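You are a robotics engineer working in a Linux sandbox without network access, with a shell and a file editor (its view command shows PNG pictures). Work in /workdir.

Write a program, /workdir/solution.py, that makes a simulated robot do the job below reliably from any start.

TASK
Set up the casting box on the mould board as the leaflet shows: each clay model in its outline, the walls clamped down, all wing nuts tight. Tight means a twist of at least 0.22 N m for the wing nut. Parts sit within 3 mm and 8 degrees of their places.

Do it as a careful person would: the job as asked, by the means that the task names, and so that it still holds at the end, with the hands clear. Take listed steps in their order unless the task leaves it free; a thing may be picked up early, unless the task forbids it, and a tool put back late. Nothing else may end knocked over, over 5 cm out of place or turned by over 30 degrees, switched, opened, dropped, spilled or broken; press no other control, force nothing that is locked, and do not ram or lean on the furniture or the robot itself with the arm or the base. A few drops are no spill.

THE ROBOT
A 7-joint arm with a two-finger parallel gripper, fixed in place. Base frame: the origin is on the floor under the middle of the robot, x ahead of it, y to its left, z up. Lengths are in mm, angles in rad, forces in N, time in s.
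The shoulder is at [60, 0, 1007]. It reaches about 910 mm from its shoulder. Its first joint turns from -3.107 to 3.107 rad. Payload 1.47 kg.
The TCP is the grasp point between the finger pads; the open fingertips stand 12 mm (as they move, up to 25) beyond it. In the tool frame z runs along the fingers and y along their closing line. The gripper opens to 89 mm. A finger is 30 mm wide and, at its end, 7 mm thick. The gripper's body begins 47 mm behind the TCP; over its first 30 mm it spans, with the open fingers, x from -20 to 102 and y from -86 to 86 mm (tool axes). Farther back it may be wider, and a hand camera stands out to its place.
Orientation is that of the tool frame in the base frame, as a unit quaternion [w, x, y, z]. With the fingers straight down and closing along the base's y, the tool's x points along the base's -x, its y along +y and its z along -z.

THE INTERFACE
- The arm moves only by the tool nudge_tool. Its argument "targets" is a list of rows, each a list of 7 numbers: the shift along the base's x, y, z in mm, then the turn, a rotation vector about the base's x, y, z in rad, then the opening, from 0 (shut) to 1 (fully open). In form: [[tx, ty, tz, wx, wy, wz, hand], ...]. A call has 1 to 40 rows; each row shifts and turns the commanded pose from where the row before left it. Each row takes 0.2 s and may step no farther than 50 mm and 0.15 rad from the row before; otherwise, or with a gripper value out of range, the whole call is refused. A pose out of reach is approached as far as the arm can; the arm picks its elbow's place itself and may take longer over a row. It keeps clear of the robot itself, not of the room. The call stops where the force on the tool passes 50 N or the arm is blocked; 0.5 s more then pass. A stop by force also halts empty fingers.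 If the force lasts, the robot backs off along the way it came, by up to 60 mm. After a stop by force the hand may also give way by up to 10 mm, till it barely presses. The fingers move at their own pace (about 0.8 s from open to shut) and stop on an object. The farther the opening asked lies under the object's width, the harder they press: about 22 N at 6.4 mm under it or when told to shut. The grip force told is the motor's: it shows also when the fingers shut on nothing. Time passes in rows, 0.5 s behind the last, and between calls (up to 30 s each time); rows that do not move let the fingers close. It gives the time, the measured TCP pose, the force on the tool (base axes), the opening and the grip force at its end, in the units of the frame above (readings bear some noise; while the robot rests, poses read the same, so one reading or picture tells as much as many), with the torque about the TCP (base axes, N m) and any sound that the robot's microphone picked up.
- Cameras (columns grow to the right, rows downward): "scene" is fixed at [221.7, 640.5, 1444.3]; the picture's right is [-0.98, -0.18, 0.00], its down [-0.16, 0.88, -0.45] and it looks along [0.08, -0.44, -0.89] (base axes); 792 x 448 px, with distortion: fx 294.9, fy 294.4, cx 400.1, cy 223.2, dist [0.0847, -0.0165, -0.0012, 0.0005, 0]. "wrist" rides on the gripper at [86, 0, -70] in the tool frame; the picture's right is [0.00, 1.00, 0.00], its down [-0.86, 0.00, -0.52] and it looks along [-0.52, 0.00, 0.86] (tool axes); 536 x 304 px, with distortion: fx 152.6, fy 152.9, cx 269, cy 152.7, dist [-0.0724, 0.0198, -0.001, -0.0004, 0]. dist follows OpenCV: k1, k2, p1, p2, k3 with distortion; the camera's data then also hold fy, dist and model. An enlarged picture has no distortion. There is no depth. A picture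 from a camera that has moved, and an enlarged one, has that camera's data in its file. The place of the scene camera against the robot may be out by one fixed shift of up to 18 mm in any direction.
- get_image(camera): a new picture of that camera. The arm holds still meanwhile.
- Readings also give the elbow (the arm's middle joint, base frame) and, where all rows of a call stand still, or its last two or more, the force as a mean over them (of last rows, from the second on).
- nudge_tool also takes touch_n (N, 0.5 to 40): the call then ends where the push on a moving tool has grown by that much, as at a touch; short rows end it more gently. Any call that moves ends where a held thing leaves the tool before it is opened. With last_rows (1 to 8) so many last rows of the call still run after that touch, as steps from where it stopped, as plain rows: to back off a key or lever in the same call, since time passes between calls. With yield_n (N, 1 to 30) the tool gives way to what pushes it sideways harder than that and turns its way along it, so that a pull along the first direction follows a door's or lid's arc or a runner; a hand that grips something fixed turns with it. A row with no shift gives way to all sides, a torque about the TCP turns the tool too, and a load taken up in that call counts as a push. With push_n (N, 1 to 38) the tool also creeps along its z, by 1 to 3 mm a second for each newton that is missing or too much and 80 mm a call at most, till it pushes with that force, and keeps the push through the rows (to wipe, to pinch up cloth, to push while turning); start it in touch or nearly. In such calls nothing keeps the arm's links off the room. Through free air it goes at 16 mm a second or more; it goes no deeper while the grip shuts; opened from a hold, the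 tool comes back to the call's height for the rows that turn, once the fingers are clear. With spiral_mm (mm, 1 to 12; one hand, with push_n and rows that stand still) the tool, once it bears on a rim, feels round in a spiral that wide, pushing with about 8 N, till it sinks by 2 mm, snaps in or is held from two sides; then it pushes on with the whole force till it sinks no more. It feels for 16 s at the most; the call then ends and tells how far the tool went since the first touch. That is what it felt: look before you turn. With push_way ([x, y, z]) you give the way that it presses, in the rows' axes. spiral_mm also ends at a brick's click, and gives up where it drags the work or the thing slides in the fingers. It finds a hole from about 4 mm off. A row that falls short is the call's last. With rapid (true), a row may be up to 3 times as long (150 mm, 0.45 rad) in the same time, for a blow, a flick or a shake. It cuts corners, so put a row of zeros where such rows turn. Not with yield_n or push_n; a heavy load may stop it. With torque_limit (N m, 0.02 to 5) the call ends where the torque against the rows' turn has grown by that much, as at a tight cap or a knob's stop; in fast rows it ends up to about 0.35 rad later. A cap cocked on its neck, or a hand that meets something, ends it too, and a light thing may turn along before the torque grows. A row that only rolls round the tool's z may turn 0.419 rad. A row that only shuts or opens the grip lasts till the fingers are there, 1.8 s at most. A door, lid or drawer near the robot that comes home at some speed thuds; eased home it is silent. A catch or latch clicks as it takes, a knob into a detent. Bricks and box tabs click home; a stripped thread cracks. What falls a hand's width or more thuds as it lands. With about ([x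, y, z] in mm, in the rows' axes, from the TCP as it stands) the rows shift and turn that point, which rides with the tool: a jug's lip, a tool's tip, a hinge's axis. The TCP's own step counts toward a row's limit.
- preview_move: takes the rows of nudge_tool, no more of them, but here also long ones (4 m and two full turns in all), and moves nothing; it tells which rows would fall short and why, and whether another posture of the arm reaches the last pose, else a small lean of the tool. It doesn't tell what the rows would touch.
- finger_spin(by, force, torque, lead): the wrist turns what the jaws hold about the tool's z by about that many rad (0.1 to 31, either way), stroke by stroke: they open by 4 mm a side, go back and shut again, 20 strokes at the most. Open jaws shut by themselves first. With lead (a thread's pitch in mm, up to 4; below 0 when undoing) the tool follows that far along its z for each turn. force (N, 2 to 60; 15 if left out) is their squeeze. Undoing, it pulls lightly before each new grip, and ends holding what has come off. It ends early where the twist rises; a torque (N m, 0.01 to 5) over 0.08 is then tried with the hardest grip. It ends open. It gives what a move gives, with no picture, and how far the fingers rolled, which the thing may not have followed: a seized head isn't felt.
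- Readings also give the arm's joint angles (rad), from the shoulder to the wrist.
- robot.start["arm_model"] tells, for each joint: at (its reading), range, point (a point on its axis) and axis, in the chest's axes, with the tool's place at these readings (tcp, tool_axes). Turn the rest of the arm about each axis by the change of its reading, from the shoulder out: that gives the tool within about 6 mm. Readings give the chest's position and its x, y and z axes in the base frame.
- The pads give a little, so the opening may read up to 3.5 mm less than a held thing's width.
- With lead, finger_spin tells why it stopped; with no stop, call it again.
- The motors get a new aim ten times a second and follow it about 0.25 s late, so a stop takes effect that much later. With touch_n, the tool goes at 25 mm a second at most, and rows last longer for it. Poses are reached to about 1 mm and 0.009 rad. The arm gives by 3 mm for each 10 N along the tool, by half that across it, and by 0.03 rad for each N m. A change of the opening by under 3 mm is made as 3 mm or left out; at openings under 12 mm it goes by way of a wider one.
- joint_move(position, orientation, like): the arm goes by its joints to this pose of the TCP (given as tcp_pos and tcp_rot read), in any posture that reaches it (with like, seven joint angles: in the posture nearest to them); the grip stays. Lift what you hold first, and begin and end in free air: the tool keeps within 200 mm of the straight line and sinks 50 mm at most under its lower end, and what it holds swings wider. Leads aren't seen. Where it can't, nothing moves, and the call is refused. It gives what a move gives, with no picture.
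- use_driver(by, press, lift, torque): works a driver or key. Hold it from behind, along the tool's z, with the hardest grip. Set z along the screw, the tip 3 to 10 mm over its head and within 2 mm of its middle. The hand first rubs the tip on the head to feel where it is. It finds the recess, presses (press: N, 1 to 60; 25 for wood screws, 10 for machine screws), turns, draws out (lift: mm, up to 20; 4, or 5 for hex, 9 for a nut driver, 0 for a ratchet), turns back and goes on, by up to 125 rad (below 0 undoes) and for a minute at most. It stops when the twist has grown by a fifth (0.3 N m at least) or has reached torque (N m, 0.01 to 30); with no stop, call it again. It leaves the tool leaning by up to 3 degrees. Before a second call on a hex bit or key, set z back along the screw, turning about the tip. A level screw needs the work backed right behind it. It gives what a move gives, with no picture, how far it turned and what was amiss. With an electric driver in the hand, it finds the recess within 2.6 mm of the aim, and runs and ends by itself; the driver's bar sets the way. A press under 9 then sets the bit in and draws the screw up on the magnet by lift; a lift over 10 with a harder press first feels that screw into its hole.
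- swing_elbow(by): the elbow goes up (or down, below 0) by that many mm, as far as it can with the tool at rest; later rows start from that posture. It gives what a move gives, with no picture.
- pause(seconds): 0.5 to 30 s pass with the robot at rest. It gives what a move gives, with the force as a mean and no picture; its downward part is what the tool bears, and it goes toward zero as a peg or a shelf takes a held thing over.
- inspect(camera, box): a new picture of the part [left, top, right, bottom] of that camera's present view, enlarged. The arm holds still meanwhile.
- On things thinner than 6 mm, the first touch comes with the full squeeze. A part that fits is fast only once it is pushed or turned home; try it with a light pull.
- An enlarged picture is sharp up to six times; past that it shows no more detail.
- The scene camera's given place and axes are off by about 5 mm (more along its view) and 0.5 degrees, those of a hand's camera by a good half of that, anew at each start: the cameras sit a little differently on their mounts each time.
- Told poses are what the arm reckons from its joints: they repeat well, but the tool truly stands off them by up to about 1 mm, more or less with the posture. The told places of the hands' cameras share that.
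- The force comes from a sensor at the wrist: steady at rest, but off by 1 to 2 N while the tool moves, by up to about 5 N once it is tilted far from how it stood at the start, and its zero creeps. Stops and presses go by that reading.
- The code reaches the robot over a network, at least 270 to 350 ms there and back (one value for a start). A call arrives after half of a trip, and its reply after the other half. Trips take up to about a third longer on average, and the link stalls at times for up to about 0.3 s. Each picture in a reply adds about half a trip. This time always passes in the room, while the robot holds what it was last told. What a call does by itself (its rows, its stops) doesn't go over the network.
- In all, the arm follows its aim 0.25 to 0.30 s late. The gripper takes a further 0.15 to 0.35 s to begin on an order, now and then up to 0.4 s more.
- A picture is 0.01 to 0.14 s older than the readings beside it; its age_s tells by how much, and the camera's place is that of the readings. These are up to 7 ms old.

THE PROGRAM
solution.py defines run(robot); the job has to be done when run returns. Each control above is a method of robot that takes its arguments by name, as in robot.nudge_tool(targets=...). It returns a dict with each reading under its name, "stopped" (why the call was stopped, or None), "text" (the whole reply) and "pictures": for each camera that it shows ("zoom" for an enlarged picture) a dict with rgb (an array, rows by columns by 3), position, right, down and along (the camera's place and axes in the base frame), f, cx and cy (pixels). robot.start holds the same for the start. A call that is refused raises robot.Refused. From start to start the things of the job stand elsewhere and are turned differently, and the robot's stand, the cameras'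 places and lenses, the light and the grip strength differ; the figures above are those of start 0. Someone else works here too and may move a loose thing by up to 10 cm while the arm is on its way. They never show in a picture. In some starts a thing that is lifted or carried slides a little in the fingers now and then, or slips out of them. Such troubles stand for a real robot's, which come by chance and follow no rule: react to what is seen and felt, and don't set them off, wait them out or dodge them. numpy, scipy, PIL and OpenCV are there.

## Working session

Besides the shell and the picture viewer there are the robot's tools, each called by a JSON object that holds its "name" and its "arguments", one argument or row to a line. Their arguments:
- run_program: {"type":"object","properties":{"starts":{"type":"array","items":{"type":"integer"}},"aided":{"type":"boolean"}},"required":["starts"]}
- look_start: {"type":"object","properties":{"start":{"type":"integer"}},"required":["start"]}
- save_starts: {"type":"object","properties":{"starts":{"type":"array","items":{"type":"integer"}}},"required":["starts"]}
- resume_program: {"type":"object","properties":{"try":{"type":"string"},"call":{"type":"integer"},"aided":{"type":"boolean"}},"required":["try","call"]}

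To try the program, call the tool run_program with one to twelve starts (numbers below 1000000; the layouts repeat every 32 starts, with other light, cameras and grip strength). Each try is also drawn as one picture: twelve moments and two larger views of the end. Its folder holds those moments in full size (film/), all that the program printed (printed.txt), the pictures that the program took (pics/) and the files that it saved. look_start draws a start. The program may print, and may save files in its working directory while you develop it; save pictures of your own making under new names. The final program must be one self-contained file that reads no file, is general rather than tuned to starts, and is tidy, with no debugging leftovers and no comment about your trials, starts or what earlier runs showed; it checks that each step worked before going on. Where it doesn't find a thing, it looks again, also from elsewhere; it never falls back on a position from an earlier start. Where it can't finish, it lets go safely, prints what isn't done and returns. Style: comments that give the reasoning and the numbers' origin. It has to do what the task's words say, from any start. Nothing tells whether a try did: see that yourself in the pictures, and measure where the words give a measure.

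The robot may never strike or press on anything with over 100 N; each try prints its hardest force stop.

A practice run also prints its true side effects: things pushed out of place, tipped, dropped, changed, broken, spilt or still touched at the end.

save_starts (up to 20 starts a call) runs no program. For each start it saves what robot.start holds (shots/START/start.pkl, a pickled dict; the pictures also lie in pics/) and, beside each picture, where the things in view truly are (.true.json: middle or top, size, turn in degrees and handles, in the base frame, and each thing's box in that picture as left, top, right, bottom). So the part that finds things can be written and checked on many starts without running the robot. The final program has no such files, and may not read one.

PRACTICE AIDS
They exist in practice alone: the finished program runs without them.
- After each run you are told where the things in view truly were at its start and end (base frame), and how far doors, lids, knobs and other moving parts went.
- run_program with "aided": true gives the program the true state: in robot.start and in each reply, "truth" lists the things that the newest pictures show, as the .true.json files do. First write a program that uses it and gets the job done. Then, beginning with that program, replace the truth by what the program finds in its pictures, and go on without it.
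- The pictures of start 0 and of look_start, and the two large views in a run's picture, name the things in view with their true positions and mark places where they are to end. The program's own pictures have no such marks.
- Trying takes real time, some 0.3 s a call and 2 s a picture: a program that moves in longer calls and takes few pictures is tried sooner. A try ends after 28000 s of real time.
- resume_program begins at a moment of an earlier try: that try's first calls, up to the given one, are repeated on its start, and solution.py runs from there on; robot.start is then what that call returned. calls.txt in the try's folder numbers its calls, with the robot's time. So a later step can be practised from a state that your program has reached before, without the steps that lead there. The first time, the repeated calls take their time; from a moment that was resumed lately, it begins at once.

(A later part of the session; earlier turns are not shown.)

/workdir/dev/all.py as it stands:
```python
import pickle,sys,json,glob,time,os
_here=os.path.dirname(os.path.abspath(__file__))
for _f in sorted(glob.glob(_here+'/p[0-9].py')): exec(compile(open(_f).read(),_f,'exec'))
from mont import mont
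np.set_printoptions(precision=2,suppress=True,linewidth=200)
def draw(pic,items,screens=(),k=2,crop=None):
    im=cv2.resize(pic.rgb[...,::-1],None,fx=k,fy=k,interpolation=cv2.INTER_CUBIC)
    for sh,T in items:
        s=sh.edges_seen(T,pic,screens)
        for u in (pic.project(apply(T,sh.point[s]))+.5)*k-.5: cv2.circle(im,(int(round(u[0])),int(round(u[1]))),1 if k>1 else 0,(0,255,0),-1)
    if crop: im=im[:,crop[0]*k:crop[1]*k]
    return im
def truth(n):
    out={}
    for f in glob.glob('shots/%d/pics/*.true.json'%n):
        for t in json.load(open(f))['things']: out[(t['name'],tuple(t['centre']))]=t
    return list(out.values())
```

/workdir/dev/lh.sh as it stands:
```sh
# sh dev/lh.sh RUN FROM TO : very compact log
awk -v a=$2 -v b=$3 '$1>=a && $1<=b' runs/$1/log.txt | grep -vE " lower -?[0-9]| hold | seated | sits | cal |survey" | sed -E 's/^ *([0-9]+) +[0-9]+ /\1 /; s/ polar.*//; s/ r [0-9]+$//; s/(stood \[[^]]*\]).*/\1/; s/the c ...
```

```bash
cd /workdir && cat dev/p3.py; sh dev/lh.sh 034_start75 265 310; sh dev/lh.sh 033_start69 790 805
```

```text
# ---------------------------------------------------------------------------
# The hand and the arm.
# ---------------------------------------------------------------------------
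FULL_GAP = 88.7
FINGERS_DOWN = pose(turn=(0, np.pi, 0))
STILL = np.zeros(6)    # a row that doesn't move


def tip_length(gap):
    """How far the fingertips stand beyond the TCP: they swing on 55 mm links, from 12 out to 25 mm."""
    return np.sqrt(55.0 ** 2 - (gap / 2 - 8.9) ** 2) - 30.0


def box_points(x, y, z, step):
    """Points on the faces of a box, at most step apart."""
    axes = [np.linspace(a, b, int(abs(b - a) / step) + 2) for a, b in (x, y, z)]
    points = np.stack(np.meshgrid(*axes), -1).reshape(-1, 3)
    return points[(np.isclose(points, points.min(0)) | np.isclose(points, points.max(0))).any(1)]


def finger_boxes(gap):
    """A finger is 32 mm wide, 7 mm thick over its last 18 mm and 12 mm thick above."""
    tip = tip_length(gap)
    return [((-16, 16), (side * gap / 2, side * (gap / 2 + thick)), (tip - top, tip - bottom))
            for side in (1, -1) for thick, bottom, top in ((7, 0, 18), (12, 18, 45))]


@functools.lru_cache(None)
def finger_shape(gap):
    links = rect(-16, 16, -gap / 2 - 42, gap / 2 + 42), tip_length(gap) - 90, tip_length(gap) - 45
    return Shape([(rect(*x, *y), *z) for x, y, z in finger_boxes(gap)] + [links], step=20)


@functools.lru_cache(None)
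def finger_points(*gaps):
    return np.vstack([box_points(*box, 3.0) for gap in gaps for box in finger_boxes(gap)])


@functools.lru_cache(None)
def body_points(gap):
    """The rest of the hand in the tool frame, as measured in pictures of it."""
    tip = tip_length(gap)
    boxes = [((-22, 22), (-51, 51), (-90, -47)), ((-37, 37), (-51, 51), (-190, -90)),
             ((-57, -34), (-30, 30), (-120, -78)),    # the cable box
             ((69, 107), (-19, 19), (-103, -64)), ((37, 90), (-10, 10), (-150, -95))]    # camera and bracket
    boxes += [((-14, 14), (side * gap / 2, side * (gap / 2 + out)), (tip - 90, tip - above))    # the links
              for side in (1, -1) for out, above in ((20, 42), (31, 56), (42, 68))]
    return np.vstack([box_points(*box, 10.0) for box in boxes])


# The last links, in the tool frame with the wrist at 0: the sixth joint lies 247 mm behind
# the TCP and 76 mm toward the robot.
WRIST_POINTS = np.vstack([box_points((-45, 45), (-45, 45), (-290, -190), 12.0),
                          box_points((-121, -45), (-75, 75), (-292, -202), 12.0)])


class Failed(Exception):
    """A step didn't work."""


class Arm:
    def __init__(self, robot):
        self.robot = robot
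        self._read(robot.start)
        self.aim = self.T
        self.hand = min(1.0, self.gap / FULL_GAP)
        model, chest = robot.start["arm_model"], np.array(robot.start["chest position"])
        self.zero, self.limits = np.array(model["at"]), np.array(model["range"])
        self.points, self.axes = np.array(model["point"]) + chest, unit(model["axis"])
        self.shoulder = self.points[0]
        self.home = pose(np.array(model["tcp"]) + chest)
        self.home[:3, :3] = Rotation.from_matrix(np.array(model["tool_axes"]).T).as_matrix()

    def _read(self, reply):
        w, x, y, z = reply["tcp_rot"]
        self.T = pose(reply["tcp_pos"], Rotation.from_quat([x, y, z, w]).as_rotvec())
        self.gap, self.joints = reply["finger_gap"], np.array(reply["joint angles"])
        self.force, self.torque = np.array(reply["force"]), np.array(reply["wrist_torque"])
        self.stopped, self.text = reply["stopped"], reply["text"]
        return reply

    def call(self, control, **arguments):
        try:
            return self._read(getattr(self.robot, control)(**arguments))
        except self.robot.Refused as refusal:
            raise Failed(f"the robot refused a move ({refusal})") from refusal

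    # A tool pose is described by the bearing, radius and height of the TCP about the shoulder,
    # the wrist's angle, and the lean from the vertical. Paths that are straight in these
    # keep the same distance from the robot and never cross the wrist's end stop.
    def polar(self, T):
        x, y = T[:2, 3] - self.shoulder[:2]
        bearing, axis = np.arctan2(y, x), np.cross(-UP, T[:3, 2])
        lean = unit(axis) * np.arctan2(np.linalg.norm(axis), -T[2, 2])
        yaw = yaw_of(pose(turn=-lean) @ T @ FINGERS_DOWN)
        return np.r_[bearing, np.hypot(x, y), T[2, 3], wrap(bearing - yaw - np.pi), lean[:2]]

    def cartesian(self, polar):
        bearing, radius, z, wrist, *lean = polar
        x, y = self.shoulder[:2] + radius * np.array([np.cos(bearing), np.sin(bearing)])
        return pose((x, y, z), (*lean, 0)) @ flat(0, 0, 0, bearing - wrist - np.pi) @ FINGERS_DOWN

    def radius(self, point):
        return np.linalg.norm(point[:2] - self.shoulder[:2])

    def posture(self, T):
        """The joints for a tool pose with the elbow straight up (third joint at 0); None if out of reach."""
        bearing, radius, _, wrist, *_ = self.polar(T)
        bend = np.interp(radius, (200, 700), (2.9, 0.9))
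        q = np.array([bearing, 1.35 - 0.6 * bend, 0, bend, 0, 1.0, wrist])
        for _ in range(25):
            turns = Rotation.from_rotvec(self.axes * (q - self.zero)[:, None]).as_matrix()
            chain, axes, points = np.eye(4), [], []
            for R, axis, point in zip(turns, self.axes, self.points):
                axes.append(chain[:3, :3] @ axis)
                points.append(apply(chain, point))
                chain = chain @ np.vstack([np.c_[R, point - R @ point], (0, 0, 0, 1)])
            tool = chain @ self.home
            # Lengths count in units of 300 mm, about a link, to be of a size with the angles.
            error = difference(T, tool, np.eye(3)) / (300, 300, 300, 1, 1, 1)
            if np.linalg.norm(error) < 1e-3:
                inside = (q > self.limits[:, 0] + 0.02).all() and (q < self.limits[:, 1] - 0.02).all()
                return q if inside and q[3] > 0.6 else None    # the arm is stretched straight at 0.4
            J = np.c_[np.cross(axes, tool[:3, 3] - points) / 300, axes].T
            J[:, 2] = 0
            q = q + np.clip(J.T @ np.linalg.solve(J @ J.T + 1e-3 * np.eye(6), error), -0.4, 0.4)
        return None

    def path(self, start, target, step=45.0, turn=0.135):
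        """The poses after start on the way to target."""
        a, b = self.polar(start), self.polar(target)
        b[0] = a[0] + wrap(b[0] - a[0])
        length = np.linalg.norm(target[:3, 3] - start[:3, 3])
        if length < 80 and np.linalg.norm(rotvec(target @ inv(start))) < 0.3:
            way = difference(target, start, np.eye(3))
            n = int(max(length / step, np.linalg.norm(way[3:]) / turn)) + 1
            return [stepped(start, way * (i + 1) / n, np.eye(3)) for i in range(n)]
        d = b - a
        length = np.linalg.norm([d[0] * max(a[1], b[1]), d[1], d[2]])
        n = int(max(length / step, np.hypot(d[0] - d[3], 1.5 * np.linalg.norm(d[4:])) / turn) * 1.05) + 1
        return [self.cartesian(a + d * (i + 1) / n) for i in range(n)]

    def rows(self, steps, gaps=None, **options):
        """Runs steps of the commanded pose, each with its own opening if gaps are given."""
        hands = np.clip(np.divide(gaps, FULL_GAP), 0, 1) if gaps else [self.hand] * len(steps)
        rows = [[*map(float, step), float(hand)] for step, hand in zip(steps, hands)]
        for i in range(0, len(rows), 40):
            self.call("nudge_tool", targets=rows[i:i + 40], **options)
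            self.hand = rows[i:i + 40][-1][6]
            if self.stopped:
                self.aim = self.T
                break
            for row in rows[i:i + 40]:
                self.aim = stepped(self.aim, np.array(row[:6]), np.eye(3))

    def follow(self, poses, rest=2, **options):
        """Moves through the poses; rest rows at the end let the lagging motors arrive."""
        steps = [difference(b, a, np.eye(3)) for a, b in zip([self.aim] + poses, poses)]
        self.rows(steps + [STILL] * rest, **options)

    def move(self, target, step=45.0, turn=0.135, **options):
        self.follow(self.path(self.aim, target, step, turn), **options)

    def error(self, target):
        way = difference(target, self.T, np.eye(3))
        return np.linalg.norm(way[:3]), np.linalg.norm(way[3:])

    def settle(self):
        """At rest in free air the tool is where it was told to go, give or take 0.5 mm: this keeps aim true."""
        self.aim = stepped(self.aim, 0.3 * difference(self.T, self.aim, np.eye(3)), np.eye(3))

    def set_gap(self, gap):
        self.rows([STILL] * 2, [gap] * 2)

    def straighten(self, target):
        """Goes to target by the joints, ending with the elbow over the arm's plane."""
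        q = self.posture(target)
        if q is not None:
            x, y, z, w = Rotation.from_matrix(target[:3, :3]).as_quat()
            with contextlib.suppress(Failed):    # the posture only helps, so a refusal does no harm
                self.call("joint_move", position=target[:3, 3].tolist(), orientation=[w, x, y, z], like=q.tolist())
                self.aim = self.T
265 locate bar True [325 715. 745] moved 0.1 lean 0 merit [1.33, 0.94]
268 lower(pick) 9.5
268 FAILED a finger met something on the way down to the bar
278 examine [299. 775. 746.] True sups ['0.94/179', '0.94/179', '0.92/1', '0.92/1', '0.76/178', '0.76/178', '0.66/2', '0.66/2', '0
278 locate bar True [298 774 745] moved 65 lean 0 merit [1.34, 1.28]
281 review True
286 pick bar w 24 gap 24 play 6.0
288 CHAOS drop bar row 9 at [-118 138 153]
289 FAILED the bar slipped out of the fingers
299 examine [323. 741. 746.] True sups ['0.95/175', '0.95/175', '0.90/5', '0.90/5', '0.73/175', '0.73/175', '0.64/5', '0.64/5', '0
299 locate bar True [323 740 745] moved 64 lean 180 merit [1.22, 1.1]
302 review True
302 end, cpu 104
792 pick nut w 41 gap 41 play 7.0
793 ! {} ['heard: thud'] gap 55 F [0.1, 1.2, 0.9]
794 CHAOS drop nut row 20 at [356 -55 114]
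795 FAILED the nut slipped out of the fingers
798 FAILED the robot refused a move (it found no way there; nothing moved)
799 locate nut True [ 283 -163 747] moved 0.6 lean 90 merit [1.06, 0.84]
802 review True
```

```bash
cd /workdir && grep -nE "review|sits|CHAOS|installed|FAILED" runs/034_start71/log.txt | cut -c1-150 | head -70; cat dev/t_tr.py; python3 dev/t_tr.py 034_start71 0 700 leaf
```

```text
8:  43  125  sits owl True [-0.2  0.5 -0.   0.  -0.  -0.1] sup 0.97
9:  43  125 == installed owl
15:  57  153  sits bear True [ 0.3 -0.3 -0.   0.  -0.  -0.2] sup 0.97
16:  57  153 == installed bear
23:  72  189  sits pig True [ 0.7 -0.  -0.1 -0.  -0.   0.2] sup 0.96
24:  72  189 == installed pig
30:  86  219  sits paw True [ 0.5 -0.1  0.  -0.   0.  -0.1] sup 0.93
31:  86  219 == installed paw
37: 100  249  sits heart True [ 0.3 -0.4 -0.  -0.  -0.   0.2] sup 0.93
38: 100  249 == installed heart
45: 115  284  sits leaf True [ 1.8  0.5  0.  -0.   0.   1.3] sup 0.86
46: 115  284 == installed leaf
53: 132  326  sits long wall True [ 0.2 -0.3  0.1  0.1  0.  -0. ] sup 0.87
54: 132  326 == installed long wall
61: 148  367  sits long wall True [ 0.  -0.6 -0.  -0.1 -0.1 -0.1] sup 0.83
62: 148  367 == installed long wall
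68: 162  408  sits short wall True [0.7 0.7 0.  0.  0.1 0.2] sup 0.80
69: 162  408 == installed short wall
73: 171  434 CHAOS drop short wall row 15 at [-142.9    4.1  126.1]
74: 172  435   FAILED the short wall slipped out of the fingers
78: 186  473  review True
80: 189  481   FAILED a finger met something on the way down to the short wall
84: 203  518  review True
86: 206  526   FAILED a finger met something on the way down to the short wall
90: 221  566  review True
104: 262  676  sits short wall True [ 0.7 -0.   0.  -0.1 -0.1  0. ] sup 0.95
105: 262  676 == installed short wall
111: 276  712  sits bar True [ 0.2 -0.3 -0.   0.1 -0.1  0.1] sup 1.00
112: 276  712 == installed bar
115: 285  736 CHAOS drop bar row 12 at [-180.4   63.9  136.2]
116: 286  737   FAILED the bar slipped out of the fingers
120: 299  765  review True
131: 330  847  sits bar True [ 0.6  0.   0.1 -0.   0.   0.1] sup 1.00
132: 330  847 == installed bar
138: 344  882  sits washer True [ 0.2 -0.7 -0.   0.  -0.  -0.2] sup 1.00
139: 344  882 == installed washer
143: 354  906 CHAOS drop washer row 12 at [158.4   2.  122. ]
144: 355  908   FAILED the washer slipped out of the fingers
149: 377  955  review True
162: 411 1047  sits washer True [ 0.1  0.1 -0.   0.  -0.  -0.4] sup 1.00
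163: 411 1047 == installed washer
169: 425 1081  sits washer True [-0.3 -0.5 -0.   0.  -0.  -0.1] sup 1.00
170: 425 1081 == installed washer
183: 454 1151  sits washer True [ 0.2 -0.3  0.  -0.  -0.  -0.5] sup 0.98
184: 454 1151 == installed washer
193: 474 1205 CHAOS drop nut row 16 at [261.8 -14.9 114.8]
194: 475 1206   FAILED the nut slipped out of the fingers
197: 482 1218  review True
199: 489 1237 CHAOS drop nut row 9 at [313.5 -25.  113.7]
200: 490 1239   FAILED the nut slipped out of the fingers
203: 500 1256  review True
205: 507 1276 CHAOS drop nut row 7 at [337.6  36.8  36.2]
206: 508 1277   FAILED the nut slipped out of the fingers
210: 521 1309  review True
220: 548 1382  sits nut True [ 0.1  0.   0.   0.  -0.  -0.1] sup 0.92
221: 548 1382 == installed nut
229: 568 1433  sits nut True [-0.1  0.2  0.   0.   0.   0.8] sup 0.90
230: 568 1433 == installed nut
243: 602 1524  sits nut True [ 0.1 -0.1  0.  -0.  -0.  -2.3] sup 0.86
244: 602 1524 == installed nut
246: 609 1544   FAILED the jaws shut to 11 mm, the nut measures 18
249: 622 1578  review True
251: 629 1601 CHAOS drop nut row 7 at [307.   52.1  35.8]
252: 630 1602   FAILED the nut slipped out of the fingers
255: 645 1638  review True
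260: 657 1666  sits nut True [-0.1 -0.1  0.   0.  -0.  -1.5] sup 0.93
261: 657 1666 == installed nut
"""python3 dev/t_tr.py RUN FROM TO word : truth in the board frame"""
from tr import *
run=sys.argv[1];a,b=map(int,sys.argv[2:4]);tr=load(run);B=tr['states']['survey']['B'];last=None
for s in tr['shots']:
    if a<=s['call']<=b:
        o=sorted((t['name'][:5],apply(inv(B),t['centre']).round().astype(int).tolist(),t['tilt'],round(t['yaw']-np.degrees(yaw_of(B)))) for t in s['truth'] or [] if sys.argv[4] in t['name'] and np.abs(apply(inv(B),t['centre'])[:2]).max()<150)
        if o and o!=last: print(s['call'],o);last=o
109 [('leaf ', [61, -33, 32], 0, 175)]
115 [('leaf ', [53, -43, 14], 25, 167)]
```

```bash
cd /workdir && sed -n 39,47p runs/034_start71/log.txt | cut -c1-200; cat dev/t_m.py; cd dev; python3 t_m.py 034_start71 101 116
```

```text
 102  254 locate leaf True [732.8 -87.6 745.5] moved 0.7 lean 0 merit [1.3, 1.22] r 678
 107  266 pick leaf w 26.6 gap 25.8 play 7.0 polar [-1.15, -0.0, 0.0] J3 0.05
 109  273  hold [  8.1   0.4   8.8   0.9 -24.8  -2.8] sup 0.92
 111  279   lower 8.7 True err [0.14, -0.29, -0.04]
 112  281   lower 5.9 True err [0.74, 0.51, -0.14]
 112  281  seated [-0.4 -1.1  2.1 -0.5  0.  -0.1] F [0.5 0.  0.1]
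 115  284  sits leaf True [ 1.8  0.5  0.  -0.   0.   1.3] sup 0.86
 115  284 == installed leaf
 118  290 locate long wall True [192.9 510.2 771.5] moved 1.0 lean 0 merit [1.24, 1.09] r 527
from tr import *
run=sys.argv[1];a,b=map(int,sys.argv[2:4])
tr=load(run)
ims=[label(s['rgb'][...,::-1].copy(),s['call']) for s in tr['shots'] if a<=s['call']<=b]
print(len(ims))
sheet(ims[:12],3)Traceback (most recent call last):
  File "/workdir/dev/t_m.py", line 3, in <module>
    tr=load(run)
  File "/workdir/dev/tr.py", line 3, in load
    tr=pickle.load(open(f'runs/{run}/trace.pkl','rb'))
                   ~~~~^^^^^^^^^^^^^^^^^^^^^^^^^^^^^^
FileNotFoundError: [Errno 2] No such file or directory: 'runs/034_start71/trace.pkl'
```

View /tmp/m.png

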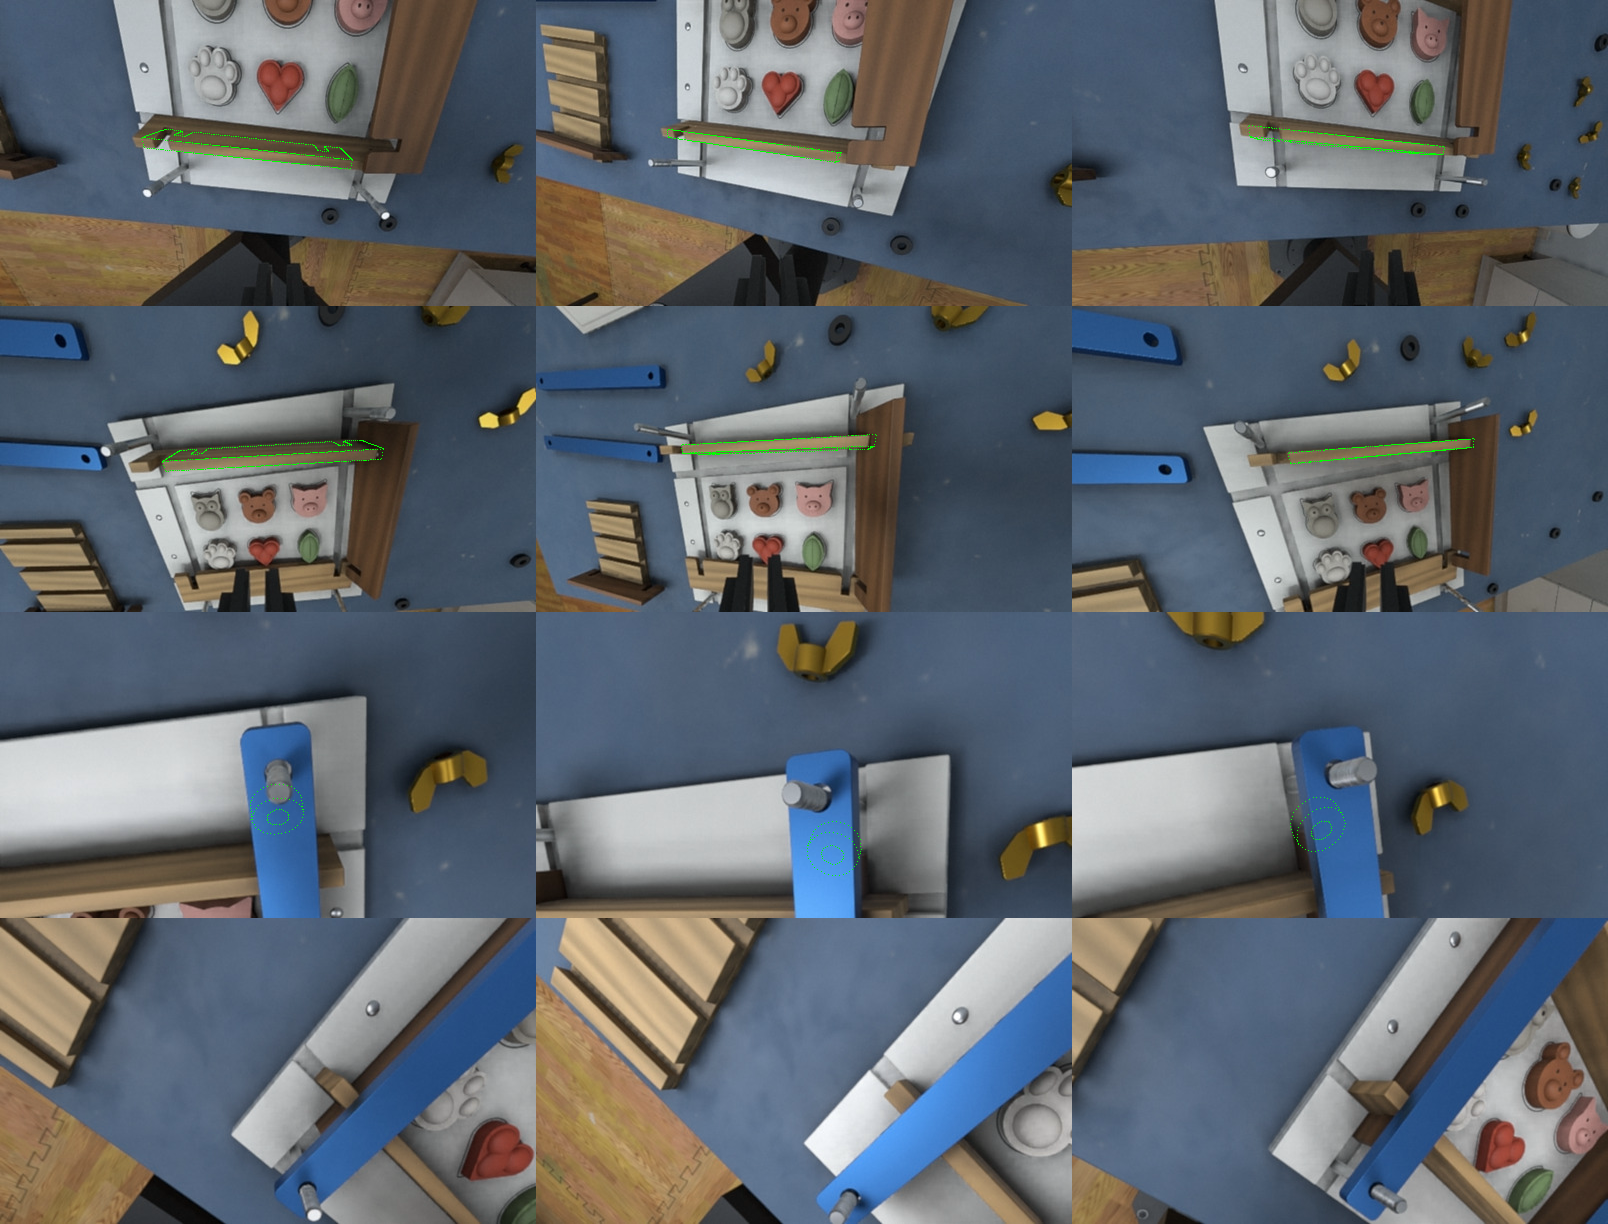

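```bash
cd /workdir && cat dev/tr.py; python3 dev/t_m.py 034_start71 101 116
```

```text
from all import *
def load(run):
    tr=pickle.load(open(f'runs/{run}/trace.pkl','rb'))
    for s in tr['shots']:
        if 'jpg' in s: s['rgb']=cv2.imdecode(s['jpg'],1)
    st=tr['states'].get('survey')
    if st:
        p=pic_of(tr['shots'][0],st['c']);white=white_of(p,st['B'])
        for s in tr['shots']: s['white']=white
    return tr
def pic_of(s,c):
    d=dict(rgb=s['rgb'],f=s['f'][0],fy=s['f'][1],cx=s['centre'][0]+.5,cy=s['centre'][1]+.5,right=s['told'][:3,0],down=s['told'][:3,1],along=s['told'][:3,2],position=s['told'][:3,3])
    return Picture(d,c,[(finger_shape(round(s['gap']+2)),s['T'])],s.get('white'))
def bench_of(st):
    b=Bench(st['B'],np.array([60.,0,1007]))
    for k,T,pl in st['things']:
        t=Thing(k,T);t.placed=pl;b.things.append(t)
    b.rack=[(RACK,T) for T in st['rack']]
    b.extend(apply(st['B'],np.c_[rect(-600,600,-200,490),np.zeros(4)]))
    return b
def sheet(ims,cols,path='/tmp/m.png'):
    h,w=ims[0].shape[:2];ims=[cv2.resize(i,(w,h)) for i in ims]
    while len(ims)%cols: ims.append(np.zeros_like(ims[0]))
    cv2.imwrite(path,np.vstack([np.hstack(ims[i:i+cols]) for i in range(0,len(ims),cols)]))
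def label(im,t): cv2.putText(im,str(t),(5,20),0,0.6,(0,255,255),2);return im
3
```

View /tmp/m.png

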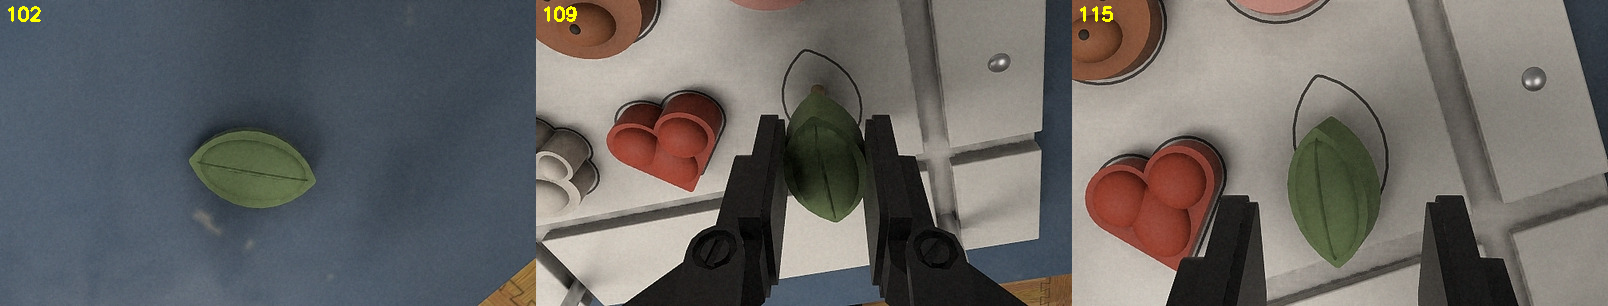

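```bash
cd /workdir && sed -n 90,368p dev/p1.py; cat dev/all.py
```

```text
    t = np.linspace(0, 2 * np.pi, sides, endpoint=False)
    return np.c_[x + a * np.cos(t), y + (b or a) * np.sin(t)]


def rect(x0, x1, y0, y1):
    return np.array([[x0, y0], [x1, y0], [x1, y1], [x0, y1]], float)


def mirrored(*polygons):
    """The polygons and their mirror images across x = 0."""
    return [np.array(p, float) * (s, 1) for p in polygons for s in (1, -1)]


# Stands a prism that is drawn in x and y up, so that its drawing lies in x and z.
STANDING = pose(turn=(np.pi / 2, 0, 0))


class Shape:
    lines = False

    def __init__(self, prisms, holes=(), step=1.5, bevel=0.0):
        """prisms: (convex polygon, from z, to z[, frame]); holes: rims as (x, y, z, radius, facing).

        The edges are sampled every step mm. bevel is how far rounding sets an edge back.
        """
        self.hulls, self.corners, samples = [], [], []
        for polygon, z0, z1, *frame in prisms:
            samples.append(self._add_prism(np.array(polygon, float), z0, z1, *frame or [np.eye(4)], step))
        samples = np.vstack(samples)
        point, _, face_a, face_b = np.split(samples[:, :12], 4, axis=1)
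        # An edge that lies inside the union or flush in a neighbour's face doesn't show.
        buried = self.holds(point + 0.2 * face_a - 0.1 * face_b) | self.holds(point + 0.2 * face_b - 0.1 * face_a)
        samples[:, :3] -= bevel * unit(face_a + face_b) * samples[:, 12:]
        samples = [samples[~buried]]
        for x, y, z, radius, facing in holes:
            t = np.linspace(0, 2 * np.pi, 28, endpoint=False)
            out = np.c_[np.cos(t), np.sin(t), 0 * t]
            face = np.tile(facing * UP, (len(t), 1))
            samples.append(np.c_[(x, y, z) + radius * out, np.cross(UP, out), face, face, 1 + 0 * t])
        samples = np.vstack(samples)
        self.point, self.tangent, self.face_a, self.face_b = np.split(samples[:, :12], 4, axis=1)
        self.sharp = samples[:, 12] > 0
        self.bevel = bevel
        self.vertices = np.vstack(self.corners)
        self.middle = (self.vertices.min(0) + self.vertices.max(0)) / 2
        self.radius = np.linalg.norm(self.vertices - self.middle, axis=1).max()
        marks = np.linspace(self.vertices.min(0), self.vertices.max(0), 19)[1::2]
        lattice = np.array(list(itertools.product(*marks.T)))
        self.inner = lattice[self.holds(lattice)]

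    def _add_prism(self, a, z0, z1, frame, step):
        if cv2.contourArea(a.astype(np.float32), True) < 0:
            a = a[::-1]
        low, high = (np.c_[a, np.full(len(a), z)] for z in (z0, z1))
        side = unit(np.cross(np.roll(low, -1, 0) - low, UP))
        edges = []
        for i in range(len(a)):
            j = (i + 1) % len(a)
            # Sides that meet at under 25 degrees stand for one curved face.
            edges += [(low[i], low[j], side[i], -UP, 1), (high[i], high[j], side[i], UP, 1),
                      (low[j], high[j], side[i], side[j], side[i] @ side[j] < 0.9)]
        samples = []
        for p, q, face_a, face_b, sharp in edges:
            n = max(1, round(np.linalg.norm(q - p) / step))
            points = apply(frame, p + (np.arange(n)[:, None] + 0.5) / n * (q - p))
            ways = np.array([unit(q - p), face_a, face_b]) @ frame[:3, :3].T
            samples.append(np.c_[points, np.tile(np.r_[ways.ravel(), sharp], (n, 1))])
        normals = np.vstack([side, UP, -UP]) @ frame[:3, :3].T
        self.hulls.append((normals, (normals * apply(frame, np.vstack([low, high[0], low[0]]))).sum(1)))
        self.corners.append(apply(frame, np.vstack([low, high])))
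        return np.vstack(samples)

    def holds(self, points):
        return np.any([(points @ normals.T < offsets).all(1) for normals, offsets in self.hulls], axis=0)

    def hides(self, points, eye, margin):
        """Which points the shape, grown by margin, hides from the eye (all in its own frame)."""
        ray, hidden = eye - points, np.zeros(len(points), bool)
        if (np.linalg.norm(np.cross(unit(ray), self.middle - eye), axis=1) > self.radius + 2).all():
            return hidden
        for normals, offsets in self.hulls:
            rate = ray @ normals.T + 1e-9
            cut = (offsets + margin - points @ normals.T) / rate
            enter = np.where(rate < 0, cut, 0).max(1).clip(0)
            hidden |= np.where(rate > 0, cut, 1).min(1).clip(None, 1) > enter
        return hidden

    def edges_from(self, eye):
        """Indices of the edge samples that show from a point in the shape's own frame."""
        ray = eye - self.point
        front_a, front_b = (ray * self.face_a).sum(1) > 0, (ray * self.face_b).sum(1) > 0
        seen = np.flatnonzero(np.where(self.sharp, front_a | front_b, front_a != front_b))
        return seen[~self.hides(self.point[seen], eye, -0.15 - self.bevel)]

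    def edges_seen(self, T, picture, screens=()):
        """Indices of the edge samples that show in a picture with the shape at T."""
        if not picture.shows(apply(T, self.point), 4).any():
            return np.zeros(0, int)
        seen = self.edges_from(apply(inv(T), picture.eye))
        return seen[picture.sees(apply(T, self.point[seen]), screens)]


# ---------------------------------------------------------------------------
# Pictures, and fitting shapes to the edges in them.
# ---------------------------------------------------------------------------
def told_camera(data):
    T = np.eye(4)
    u, _, v = np.linalg.svd(np.array([data["right"], data["down"], data["along"]]).T)
    T[:3, :3], T[:3, 3] = u @ v, data["position"]
    return T


class Picture:
    def __init__(self, data, correction=np.eye(4), screens=(), white=None):
        """correction: the camera's true pose in the frame of its told pose. screens: the fingers.

        white: the tone in which this camera shows the board.
        """
        self.rgb, self.screens, self.white = data["rgb"], list(screens), white
        self.f = np.array([data["f"], data.get("fy", data["f"])])
        self.centre = np.array([data["cx"], data["cy"]]) - 0.5    # told from the first pixel's corner
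        self.dist = data.get("dist")
        self.told = told_camera(data)
        self.correct(correction)
        # The square root evens out the contrast of edges in light and in shade.
        self.tone = cv2.GaussianBlur(np.sqrt(self.rgb.astype(np.float32) + 8), (0, 0), 0.9)
        self._tensors = {}

    def correct(self, correction):
        self.camera = self.told @ correction
        self.eye = self.camera[:3, 3]

    def local(self, points):
        return (points - self.eye) @ self.camera[:3, :3]

    def project(self, points):
        X = self.local(np.asarray(points, float))
        xy = X[..., :2] / np.maximum(X[..., 2:], 1e-3)
        if self.dist is not None:
            k1, k2, p1, p2, k3 = self.dist
            x, y = xy[..., 0].clip(-4, 4), xy[..., 1].clip(-4, 4)
            r2 = x * x + y * y
            k = 1 + r2 * (k1 + r2 * (k2 + r2 * k3))
            k = np.where(r2 < 5, k, 9)    # the lens polynomial means nothing far outside the view
            xy = np.stack([x * k + 2 * p1 * x * y + p2 * (r2 + 2 * x * x),
                           y * k + 2 * p2 * x * y + p1 * (r2 + 2 * y * y)], -1)
        return xy * self.f + self.centre

    def shows(self, points, border=0):
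        uv = self.project(points)
        size = np.array(self.rgb.shape[1::-1])
        return (self.local(points)[..., 2] > 5) & (uv >= border).all(-1) & (uv <= size - 1 - border).all(-1)

    def sees(self, points, screens):
        """Indices of the points in view. screens: things, as (shape, pose), that may stand in the way."""
        seen = np.flatnonzero(self.shows(points, 4))
        for shape, place in self.screens + list(screens):
            seen = seen[~shape.hides(apply(inv(place), points[seen]), apply(inv(place), self.eye), 0.7)]
        return seen

    def pixels_per_mm(self, points):
        return self.f[0] / self.local(points)[..., 2]

    def sample(self, image, pixels):
        uv = pixels.astype(np.float32)
        return cv2.remap(image, uv[..., 0], uv[..., 1], cv2.INTER_LINEAR, borderMode=cv2.BORDER_REPLICATE)

    def across(self, points, tangents):
        """The pixels of edge points and the edges' normals in the picture."""
        uv = self.project(points)
        return uv, unit(self.project(points + 0.2 * tangents) - uv)[:, ::-1] * (1, -1)

    def edge_score(self, pixels, normals, blur):
        """From 0 to 1: how well the picture, blurred by so many pixels, shows an edge with this normal."""
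        blur = max(1, round(blur))
        if blur not in self._tensors:
            tone = cv2.GaussianBlur(self.tone, (0, 0), blur)
            gx, gy = (cv2.Sobel(tone, -1, i, 1 - i, scale=blur / 8) for i in (1, 0))
            self._tensors[blur] = np.dstack([(gx * gx).sum(2), (gx * gy).sum(2), (gy * gy).sum(2)])
        xx, xy, yy = np.moveaxis(self.sample(self._tensors[blur], pixels), -1, 0)
        nx, ny = normals.T
        over = xx * nx * nx + 2 * xy * nx * ny + yy * ny * ny
        strength = (np.sqrt(over.clip(0)) - 1.5 * np.sqrt((xx + yy - over).clip(0))).clip(0)
        return strength / (strength + 0.3)

    def find_edges(self, points, tangents, reach, lines=False):
        """Looks reach mm to both sides of predicted edge points (or of thin dark lines).

        Returns the pixels found, the normals, and a weight from 0 to 1 for each.
        """
        uv, normals = self.across(points, tangents)
        span = np.maximum(reach * self.pixels_per_mm(points), 2.0)
        steps = np.arange(-np.ceil(span.max()) - 2, np.ceil(span.max()) + 2.1, 0.5)
        profile = self.sample(self.tone, uv[:, None] + steps[:, None] * normals[:, None])
        if lines:
            strength = ndimage.gaussian_filter1d(profile.mean(2), 2.0, axis=1, order=2).clip(0) * 16
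        else:
            strength = np.linalg.norm(np.gradient(profile, axis=1), axis=2) * 2
        left, mid, right = strength[:, :-2], strength[:, 1:-1], strength[:, 2:]
        near = np.exp(-(steps[1:-1] / span[:, None]) ** 2) * (np.abs(steps[1:-1]) <= span[:, None])
        merit = (mid >= left) & (mid > right) & (mid > 0.08)
        merit = merit * mid / (mid + 0.4) * near
        best = (np.arange(len(uv)), merit.argmax(1))
        left, mid, right = left[best], mid[best], right[best]
        offset = steps[1:-1][best[1]] + 0.25 * (right - left) / np.maximum(2 * mid - left - right, 1e-6)
        weight = np.where(merit[best] > 0, mid / (mid + 0.2), 0)
        return uv + np.where(weight > 0, offset, 0)[:, None] * normals, normals, weight


class Fit:
    """A fitted pose. support: the share of the edges in view that were found where it puts them."""

    def __init__(self, T, support, count):
        self.T, self.support, self.count = T, support, count


def refine(shape, T, pictures, spread, axes=np.eye(3), expected=None, screens=(),
           reaches=(2.5, 1.8, 1.2, 0.8, 0.6, 0.5)):
    """Gauss-Newton fit of a shape's edges, starting at T and searching ever less far.

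    spread: how far the pose may be from expected (three shifts and three turns, in axes).
    """
    expected = T if expected is None else expected
    nudges = np.diag([0.1] * 3 + [0.002] * 3)
    support = count = 0
    for reach in reaches:
        matches = []
        for picture in pictures:
            seen = shape.edges_seen(T, picture, screens)
            if len(seen):
                points = apply(T, shape.point[seen])
                found = picture.find_edges(points, shape.tangent[seen] @ T[:3, :3].T, reach, shape.lines)
                matches.append((picture, shape.point[seen], picture.pixels_per_mm(points), *found))
        if not matches:
            return Fit(T, 0, 0)

        def misses(T):
            return np.concatenate([((p.project(apply(T, points)) - uv) * normals).sum(1) / scale
                                   for p, points, scale, uv, normals, _ in matches])

        trust = np.concatenate([m[-1] for m in matches])
        for _ in range(2):
            miss = misses(T)
            J = np.array([(misses(stepped(T, n, axes)) - miss) / n.sum() for n in nudges]).T
            # Neighbouring samples share their errors, so each counts as good to 0.5 mm only.
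            weight = trust / (1 + (miss / (0.4 * reach)) ** 2) / 0.5 ** 2
            prior = 1 / np.square(spread)
            step = -np.linalg.solve(J.T * weight @ J + np.diag(prior),
                                    J.T @ (weight * miss) + prior * difference(T, expected, axes))
            T = stepped(T, step, axes)
        # An edge counts as found within 0.45 mm, or within 0.7 pixels where those are coarser.
        slack = np.maximum(0.45, 0.7 / np.concatenate([m[2] for m in matches]))
        support, count = np.mean((trust > 0.3) & (np.abs(misses(T)) < slack)), len(trust)
    return Fit(T, support, count)


def sweep(shape, poses, shifts, pictures, blur, screens=(), keep=3):
    """Tries each pose with each shift on pictures blurred by blur mm; gives the best poses, shifted."""
    results = []
    for T in poses:
        total, count = np.zeros(len(shifts)), 0
        for picture in pictures:
            seen = shape.edges_seen(T, picture, screens)
            seen = seen[::max(1, len(seen) // 120)]
            if len(seen):
                points = apply(T, shape.point[seen])
                _, normals = picture.across(points, shape.tangent[seen] @ T[:3, :3].T)
                scale = picture.pixels_per_mm(points).mean()
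                total += picture.edge_score(picture.project(points + shifts[:, None]), normals, blur * scale).sum(1)
                count += len(seen)
        results.append((total.max() / (count + 10), shifted(T, shifts[total.argmax()])))
    return [T for _, T in sorted(results, key=lambda r: -r[0])[:keep]]


def grid(a, b, half_a, half_b, step):
    """Shifts along the directions a and b."""
    i, j = np.meshgrid(*(step * np.arange(-int(h / step), int(h / step) + 1) for h in (half_a, half_b)))
    return i.reshape(-1, 1) * np.asarray(a, float) + j.reshape(-1, 1) * np.asarray(b, float)

import pickle,sys,json,glob,time,os
_here=os.path.dirname(os.path.abspath(__file__))
for _f in sorted(glob.glob(_here+'/p[0-9].py')): exec(compile(open(_f).read(),_f,'exec'))
from mont import mont
np.set_printoptions(precision=2,suppress=True,linewidth=200)
def draw(pic,items,screens=(),k=2,crop=None):
    im=cv2.resize(pic.rgb[...,::-1],None,fx=k,fy=k,interpolation=cv2.INTER_CUBIC)
    for sh,T in items:
        s=sh.edges_seen(T,pic,screens)
        for u in (pic.project(apply(T,sh.point[s]))+.5)*k-.5: cv2.circle(im,(int(round(u[0])),int(round(u[1]))),1 if k>1 else 0,(0,255,0),-1)
    if crop: im=im[:,crop[0]*k:crop[1]*k]
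    return im
def truth(n):
    out={}
    for f in glob.glob('shots/%d/pics/*.true.json'%n):
        for t in json.load(open(f))['things']: out[(t['name'],tuple(t['centre']))]=t
    return list(out.values())
```

```bash
cd /workdir && cat dev/p2.py; cat dev/t_e1.py; ls runs | tail -50 | tr '\n' ' '
```

```text
# ---------------------------------------------------------------------------
# The kit. Its sizes were measured in close-ups from the hand camera.
# Board frame: origin in the middle of its top, x along the long grooves,
# y toward the row of animals.
# ---------------------------------------------------------------------------
BOARD_HALF, BOARD_THICK = (142.0, 137.0), 18.0
GROOVE_X, GROOVE_Y, GROOVE_HALF, GROOVE_DEPTH = 100.0, 72.0, 5.25, 6.0
STUD_Y, STUD_TOP = 118.0, 84.2
STUDS = [(sx * GROOVE_X, sy * STUD_Y) for sy in (1, -1) for sx in (-1, 1)]
MODEL_THICK, WALL_HEIGHT, BAR_THICK, WASHER_THICK = 12.0, 52.0, 12.0, 8.0
RELIEF = 5.0    # snouts, eyes and pads stand 4 to 6 mm proud of a model's face
SLOT, TAB = 10.7, 18.65    # the widths of a wall's slots, and of the tabs between them and its ends
WALL_TOP = WALL_HEIGHT - GROOVE_DEPTH
NUT_HEIGHT, NUT_SPAN, NUT_HUB = 21.0, 42.0, 8.0
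PITCH = 1.25    # the studs are M8
THREAD_START = 7.7    # a nut slides down its stud until it is this far above its washer


def leaf_outline():
    t = np.linspace(-1, 1, 25)[:-1]
    half = np.c_[12.8 * (1 - t * t) ** 0.75, 22.8 * t]
    return [np.vstack([half, -half])]


# Each model's place on the board and the convex pieces of its outline.
MODELS = {
    "owl": ((-60, 32), [oval(0, -6, 17), oval(0, 9, 16, 11)] + mirrored([(15.6, 23.6), (15.4, 11), (5.2, 18)])),
    "bear": ((0, 32), [oval(0, -3, 19, 17)] + mirrored(oval(14, 13, 7, sides=24))),
    "pig": ((60, 32), [oval(0, -2, 19, 17)] + mirrored([(19.8, 19.6), (17.4, 4), (4.3, 13)])),
    "paw": ((-60, -32), [oval(0, -6.2, 17, 14), rect(-12, 12, 0, 13)]
            + mirrored(oval(14.8, 5.6, 6.7, 7.8, 24), oval(6, 14.7, 6.2, 6.9, 24))),
    "heart": ((0, -32), [np.array([(0, -20.9), (18, -0.1), (0, 7), (-18, -0.1)])] + mirrored(oval(9.5, 7, 11))),
    "leaf": ((60, -32), leaf_outline()),
}
# Two pegs in each outline go into two holes in the model's back.
PEG_PLACES = {"owl": ((0, 10), (0, -10)), "bear": ((9, -2), (-9, -2)), "pig": ((7, 6), (-7, -7)),
              "paw": ((-7, 5), (7, -8)), "heart": ((7, 3), (-7, 3)), "leaf": ((0, 7), (0, -7))}


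def wall_shape(half_length, slot, slots_up):
    """A 9 mm board with two slots, half its height deep and chamfered at their mouths."""
    a, b, c, h = slot - SLOT / 2, slot + SLOT / 2, 2.0, WALL_HEIGHT
    pieces = [np.array([(-a, 0), (a, 0), (a, h - c), (a - c, h), (c - a, h), (-a, h - c)]),
              rect(-half_length, half_length, 0, 25.4)]
    pieces += mirrored([(b, 0), (half_length, 0), (half_length, h), (b + c, h), (b, h - c)])
    return Shape([(p if slots_up else (0, h) + p * (1, -1), -4.5, 4.5, STANDING) for p in pieces],
                 step=2.0, bevel=0.3)


def bar_shape():
    t = np.linspace(0, np.pi / 2, 6)
    corner = np.c_[128.5 + 4.5 * np.cos(t), 7.5 + 4.5 * np.sin(t)]
    outline = np.vstack([corner, corner[::-1] * (-1, 1), -corner, corner[::-1] * (1, -1)])
    return Shape([(outline, 0, BAR_THICK)], [(s * STUD_Y, 0, BAR_THICK, 4.75, 1) for s in (1, -1)],
                 step=2.5, bevel=0.15)


def nut_shape():
    """The origin is in the middle of the hub's foot, the wings spread along x."""
    wing = [(7, 1), (12.1, 2), (NUT_SPAN / 2, 9.9), (NUT_SPAN / 2, NUT_HEIGHT), (12.9, NUT_HEIGHT), (7, 11)]
    return Shape([(oval(0, 0, NUT_HUB, sides=28), 0, 10.9)] + [(w, -2, 2, STANDING) for w in mirrored(wing)],
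                 [(0, 0, 0, 4.25, -1), (0, 0, 10.9, 4.25, 1)], step=1.0, bevel=0.15)


def board_shape():
    def fields(half, groove):
        return [(-half, -groove - GROOVE_HALF), (GROOVE_HALF - groove, groove - GROOVE_HALF),
                (groove + GROOVE_HALF, half)]

    x, y = BOARD_HALF
    prisms = [(rect(-x, x, -y, y), -BOARD_THICK, -GROOVE_DEPTH)]
    prisms += [(rect(*a, *b), -BOARD_THICK, 0) for a in fields(x, GROOVE_X) for b in fields(y, GROOVE_Y)]
    return Shape(prisms, step=3.0, bevel=0.3)


SHAPES = {name: Shape([(p, 0, MODEL_THICK) for p in pieces]) for name, (_, pieces) in MODELS.items()}
SHAPES.update({
    "long wall": wall_shape(124.0, GROOVE_X, True),
    "short wall": wall_shape(96.0, GROOVE_Y, False),
    "bar": bar_shape(),
    "washer": Shape([(oval(0, 0, 11), 0, WASHER_THICK)], [(0, 0, WASHER_THICK, 4.6, 1), (0, 0, 0, 4.6, -1)],
                    bevel=0.3),
    "nut": nut_shape(),
    # The leaflet is an A3 sheet on a card stand, leaning back by 25 degrees.
    "leaflet": Shape([([(-97, 0), (97, 0), (29, 269)], -210, 210, flat(0, 0, 0, np.pi / 2) @ STANDING)], step=5.0),
    "tub": Shape([(oval(0, 0, 62), 0, 102), (oval(0, 0, 66.5), 102, 113)], step=4.0),
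})
BOARD = board_shape()
PEGS = Shape([(oval(*np.add(place, peg), 2.6, sides=8), 0, 7)
              for name, (place, _) in MODELS.items() for peg in PEG_PLACES[name]], step=7)
RACK = Shape([(rect(-57, 57, -88, 88), 0, 17)], step=50)
# A stud ends in a 1 mm chamfer.
STUD = Shape([(oval(0, 0, 3.95, sides=20), 0, STUD_TOP - 1)], [(0, 0, STUD_TOP, 3.0, 1)], step=2.0)


class Outlines:
    """The lines printed on the board, which run 1.5 mm outside the models. They are fitted like a shape."""
    lines = True

    def __init__(self):
        points, tangents = [], []
        for name, (place, _) in MODELS.items():
            shape = SHAPES[name]
            foot = np.flatnonzero(shape.face_b[:, 2] < -0.5)
            line = shape.point[foot] + 1.5 * shape.face_a[foot]
            clear = np.linalg.norm(line[:, None] - shape.point[foot], axis=2).min(1) > 1.45
            points.append(line[clear] + (*place, 0))
            tangents.append(shape.tangent[foot][clear])
        self.point, self.tangent = np.vstack(points), np.vstack(tangents)

    def edges_seen(self, T, picture, screens=()):
        return np.flatnonzero(picture.shows(apply(T, self.point), 4))


OUTLINES = Outlines()

# Colours against the white of the board, as logarithms: red over green, blue over green, brightness.
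COLOURS = {
    "table": (-0.16, 0.18, -0.8), "board": (0, 0, -0.1), "owl": (0.03, -0.06, -0.6), "bear": (0.38, -0.26, -0.95),
    "pig": (0.28, -0.04, -0.45), "paw": (0.02, -0.025, -0.3), "heart": (0.72, -0.18, -1), "leaf": (-0.16, -0.31, -0.85),
    "long wall": (0.17, -0.26, -0.7), "short wall": (0.24, -0.21, -0.9), "bar": (-0.59, 0.44, -0.8),
    "washer": (-0.02, 0.04, -1.5), "nut": (0.23, -0.85, -1),
}

# The places of the parts in the board frame, in the leaflet's order.
KIT = {name: [flat(*place, 0)] for name, (place, _) in MODELS.items()}
KIT.update({
    "long wall": [flat(0, side * GROOVE_Y, -GROOVE_DEPTH) for side in (1, -1)],
    "short wall": [flat(side * GROOVE_X, 0, -GROOVE_DEPTH, np.pi / 2) for side in (1, -1)],
    "bar": [flat(side * GROOVE_X, 0, WALL_TOP, np.pi / 2) for side in (1, -1)],
    "washer": [flat(x, y, WALL_TOP + BAR_THICK) for x, y in STUDS],
    "nut": [flat(x, y, WALL_TOP + BAR_THICK + WASHER_THICK) for x, y in STUDS],
})
import sys;sys.path.insert(0,'dev')
from t_loc import *
import all as A
_r=A.refine;LOG=[]
def rf(sh,T,p,*a,**k):
    r=_r(sh,T,p,*a,**k)
    if len(p)>1: LOG.append([r,[len(sh.edges_seen(r.T,q,k['screens']))/len(sh.edges_from(apply(inv(r.T),q.eye))) for q in p]])
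    return r
A.refine=rf;_c=Patches.covered
def cv(s,T):
    r=_c(s,T)
    if LOG and LOG[-1][0].T is T: LOG[-1]+=[r.mean()]
    return r
Patches.covered=cv;ims=[]
for a in sys.argv[1:]:
    run,c=a.split(':');tr=load(run.replace('.','_start'));call,idx,spot,st=next(e for e in tr['examines'] if e[0]>=int(c))
    shots=[s for s in tr['shots'] if s['call']>call][:3];j=RJ(st,shots);t=j.bench.things[idx];LOG.clear();r=j.examine(t,spot)
    LOG.sort(key=lambda l:-l[0].support-l[2]/2);print(a,r,[('%.2f %.2f vis %.2f'%(l[0].support,l[2],np.mean(l[1]))) for l in LOG[:2]])
    ims+=[draw(pic_of(s,st['c']),[(t.shape,LOG[0][0].T)] if LOG else [],k=1) for s in shots]
sheet(ims[:12],3)
025_start10 026_start13 026_start14 026_start15 026_start16 026_start17 026_start18 026_start19 026_start5 027_start32 027_start33 027_start34 027_start35 027_start36 027_start37 027_start38 027_start39 028_start40 028_start41 028_start42 028_start43 029_start44 029_start45 029_start46 029_start47 030_start48 030_start49 030_start50 030_start51 030_start64 030_start65 031_start65 031_start66 031_start67 031_start68 031_start69 031_start70 032_start69 032_start71 032_start72 032_start73 032_start74 032_start75 033_start69 034_start71 034_start72 034_start73 034_start74 034_start75 034_start76 
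```

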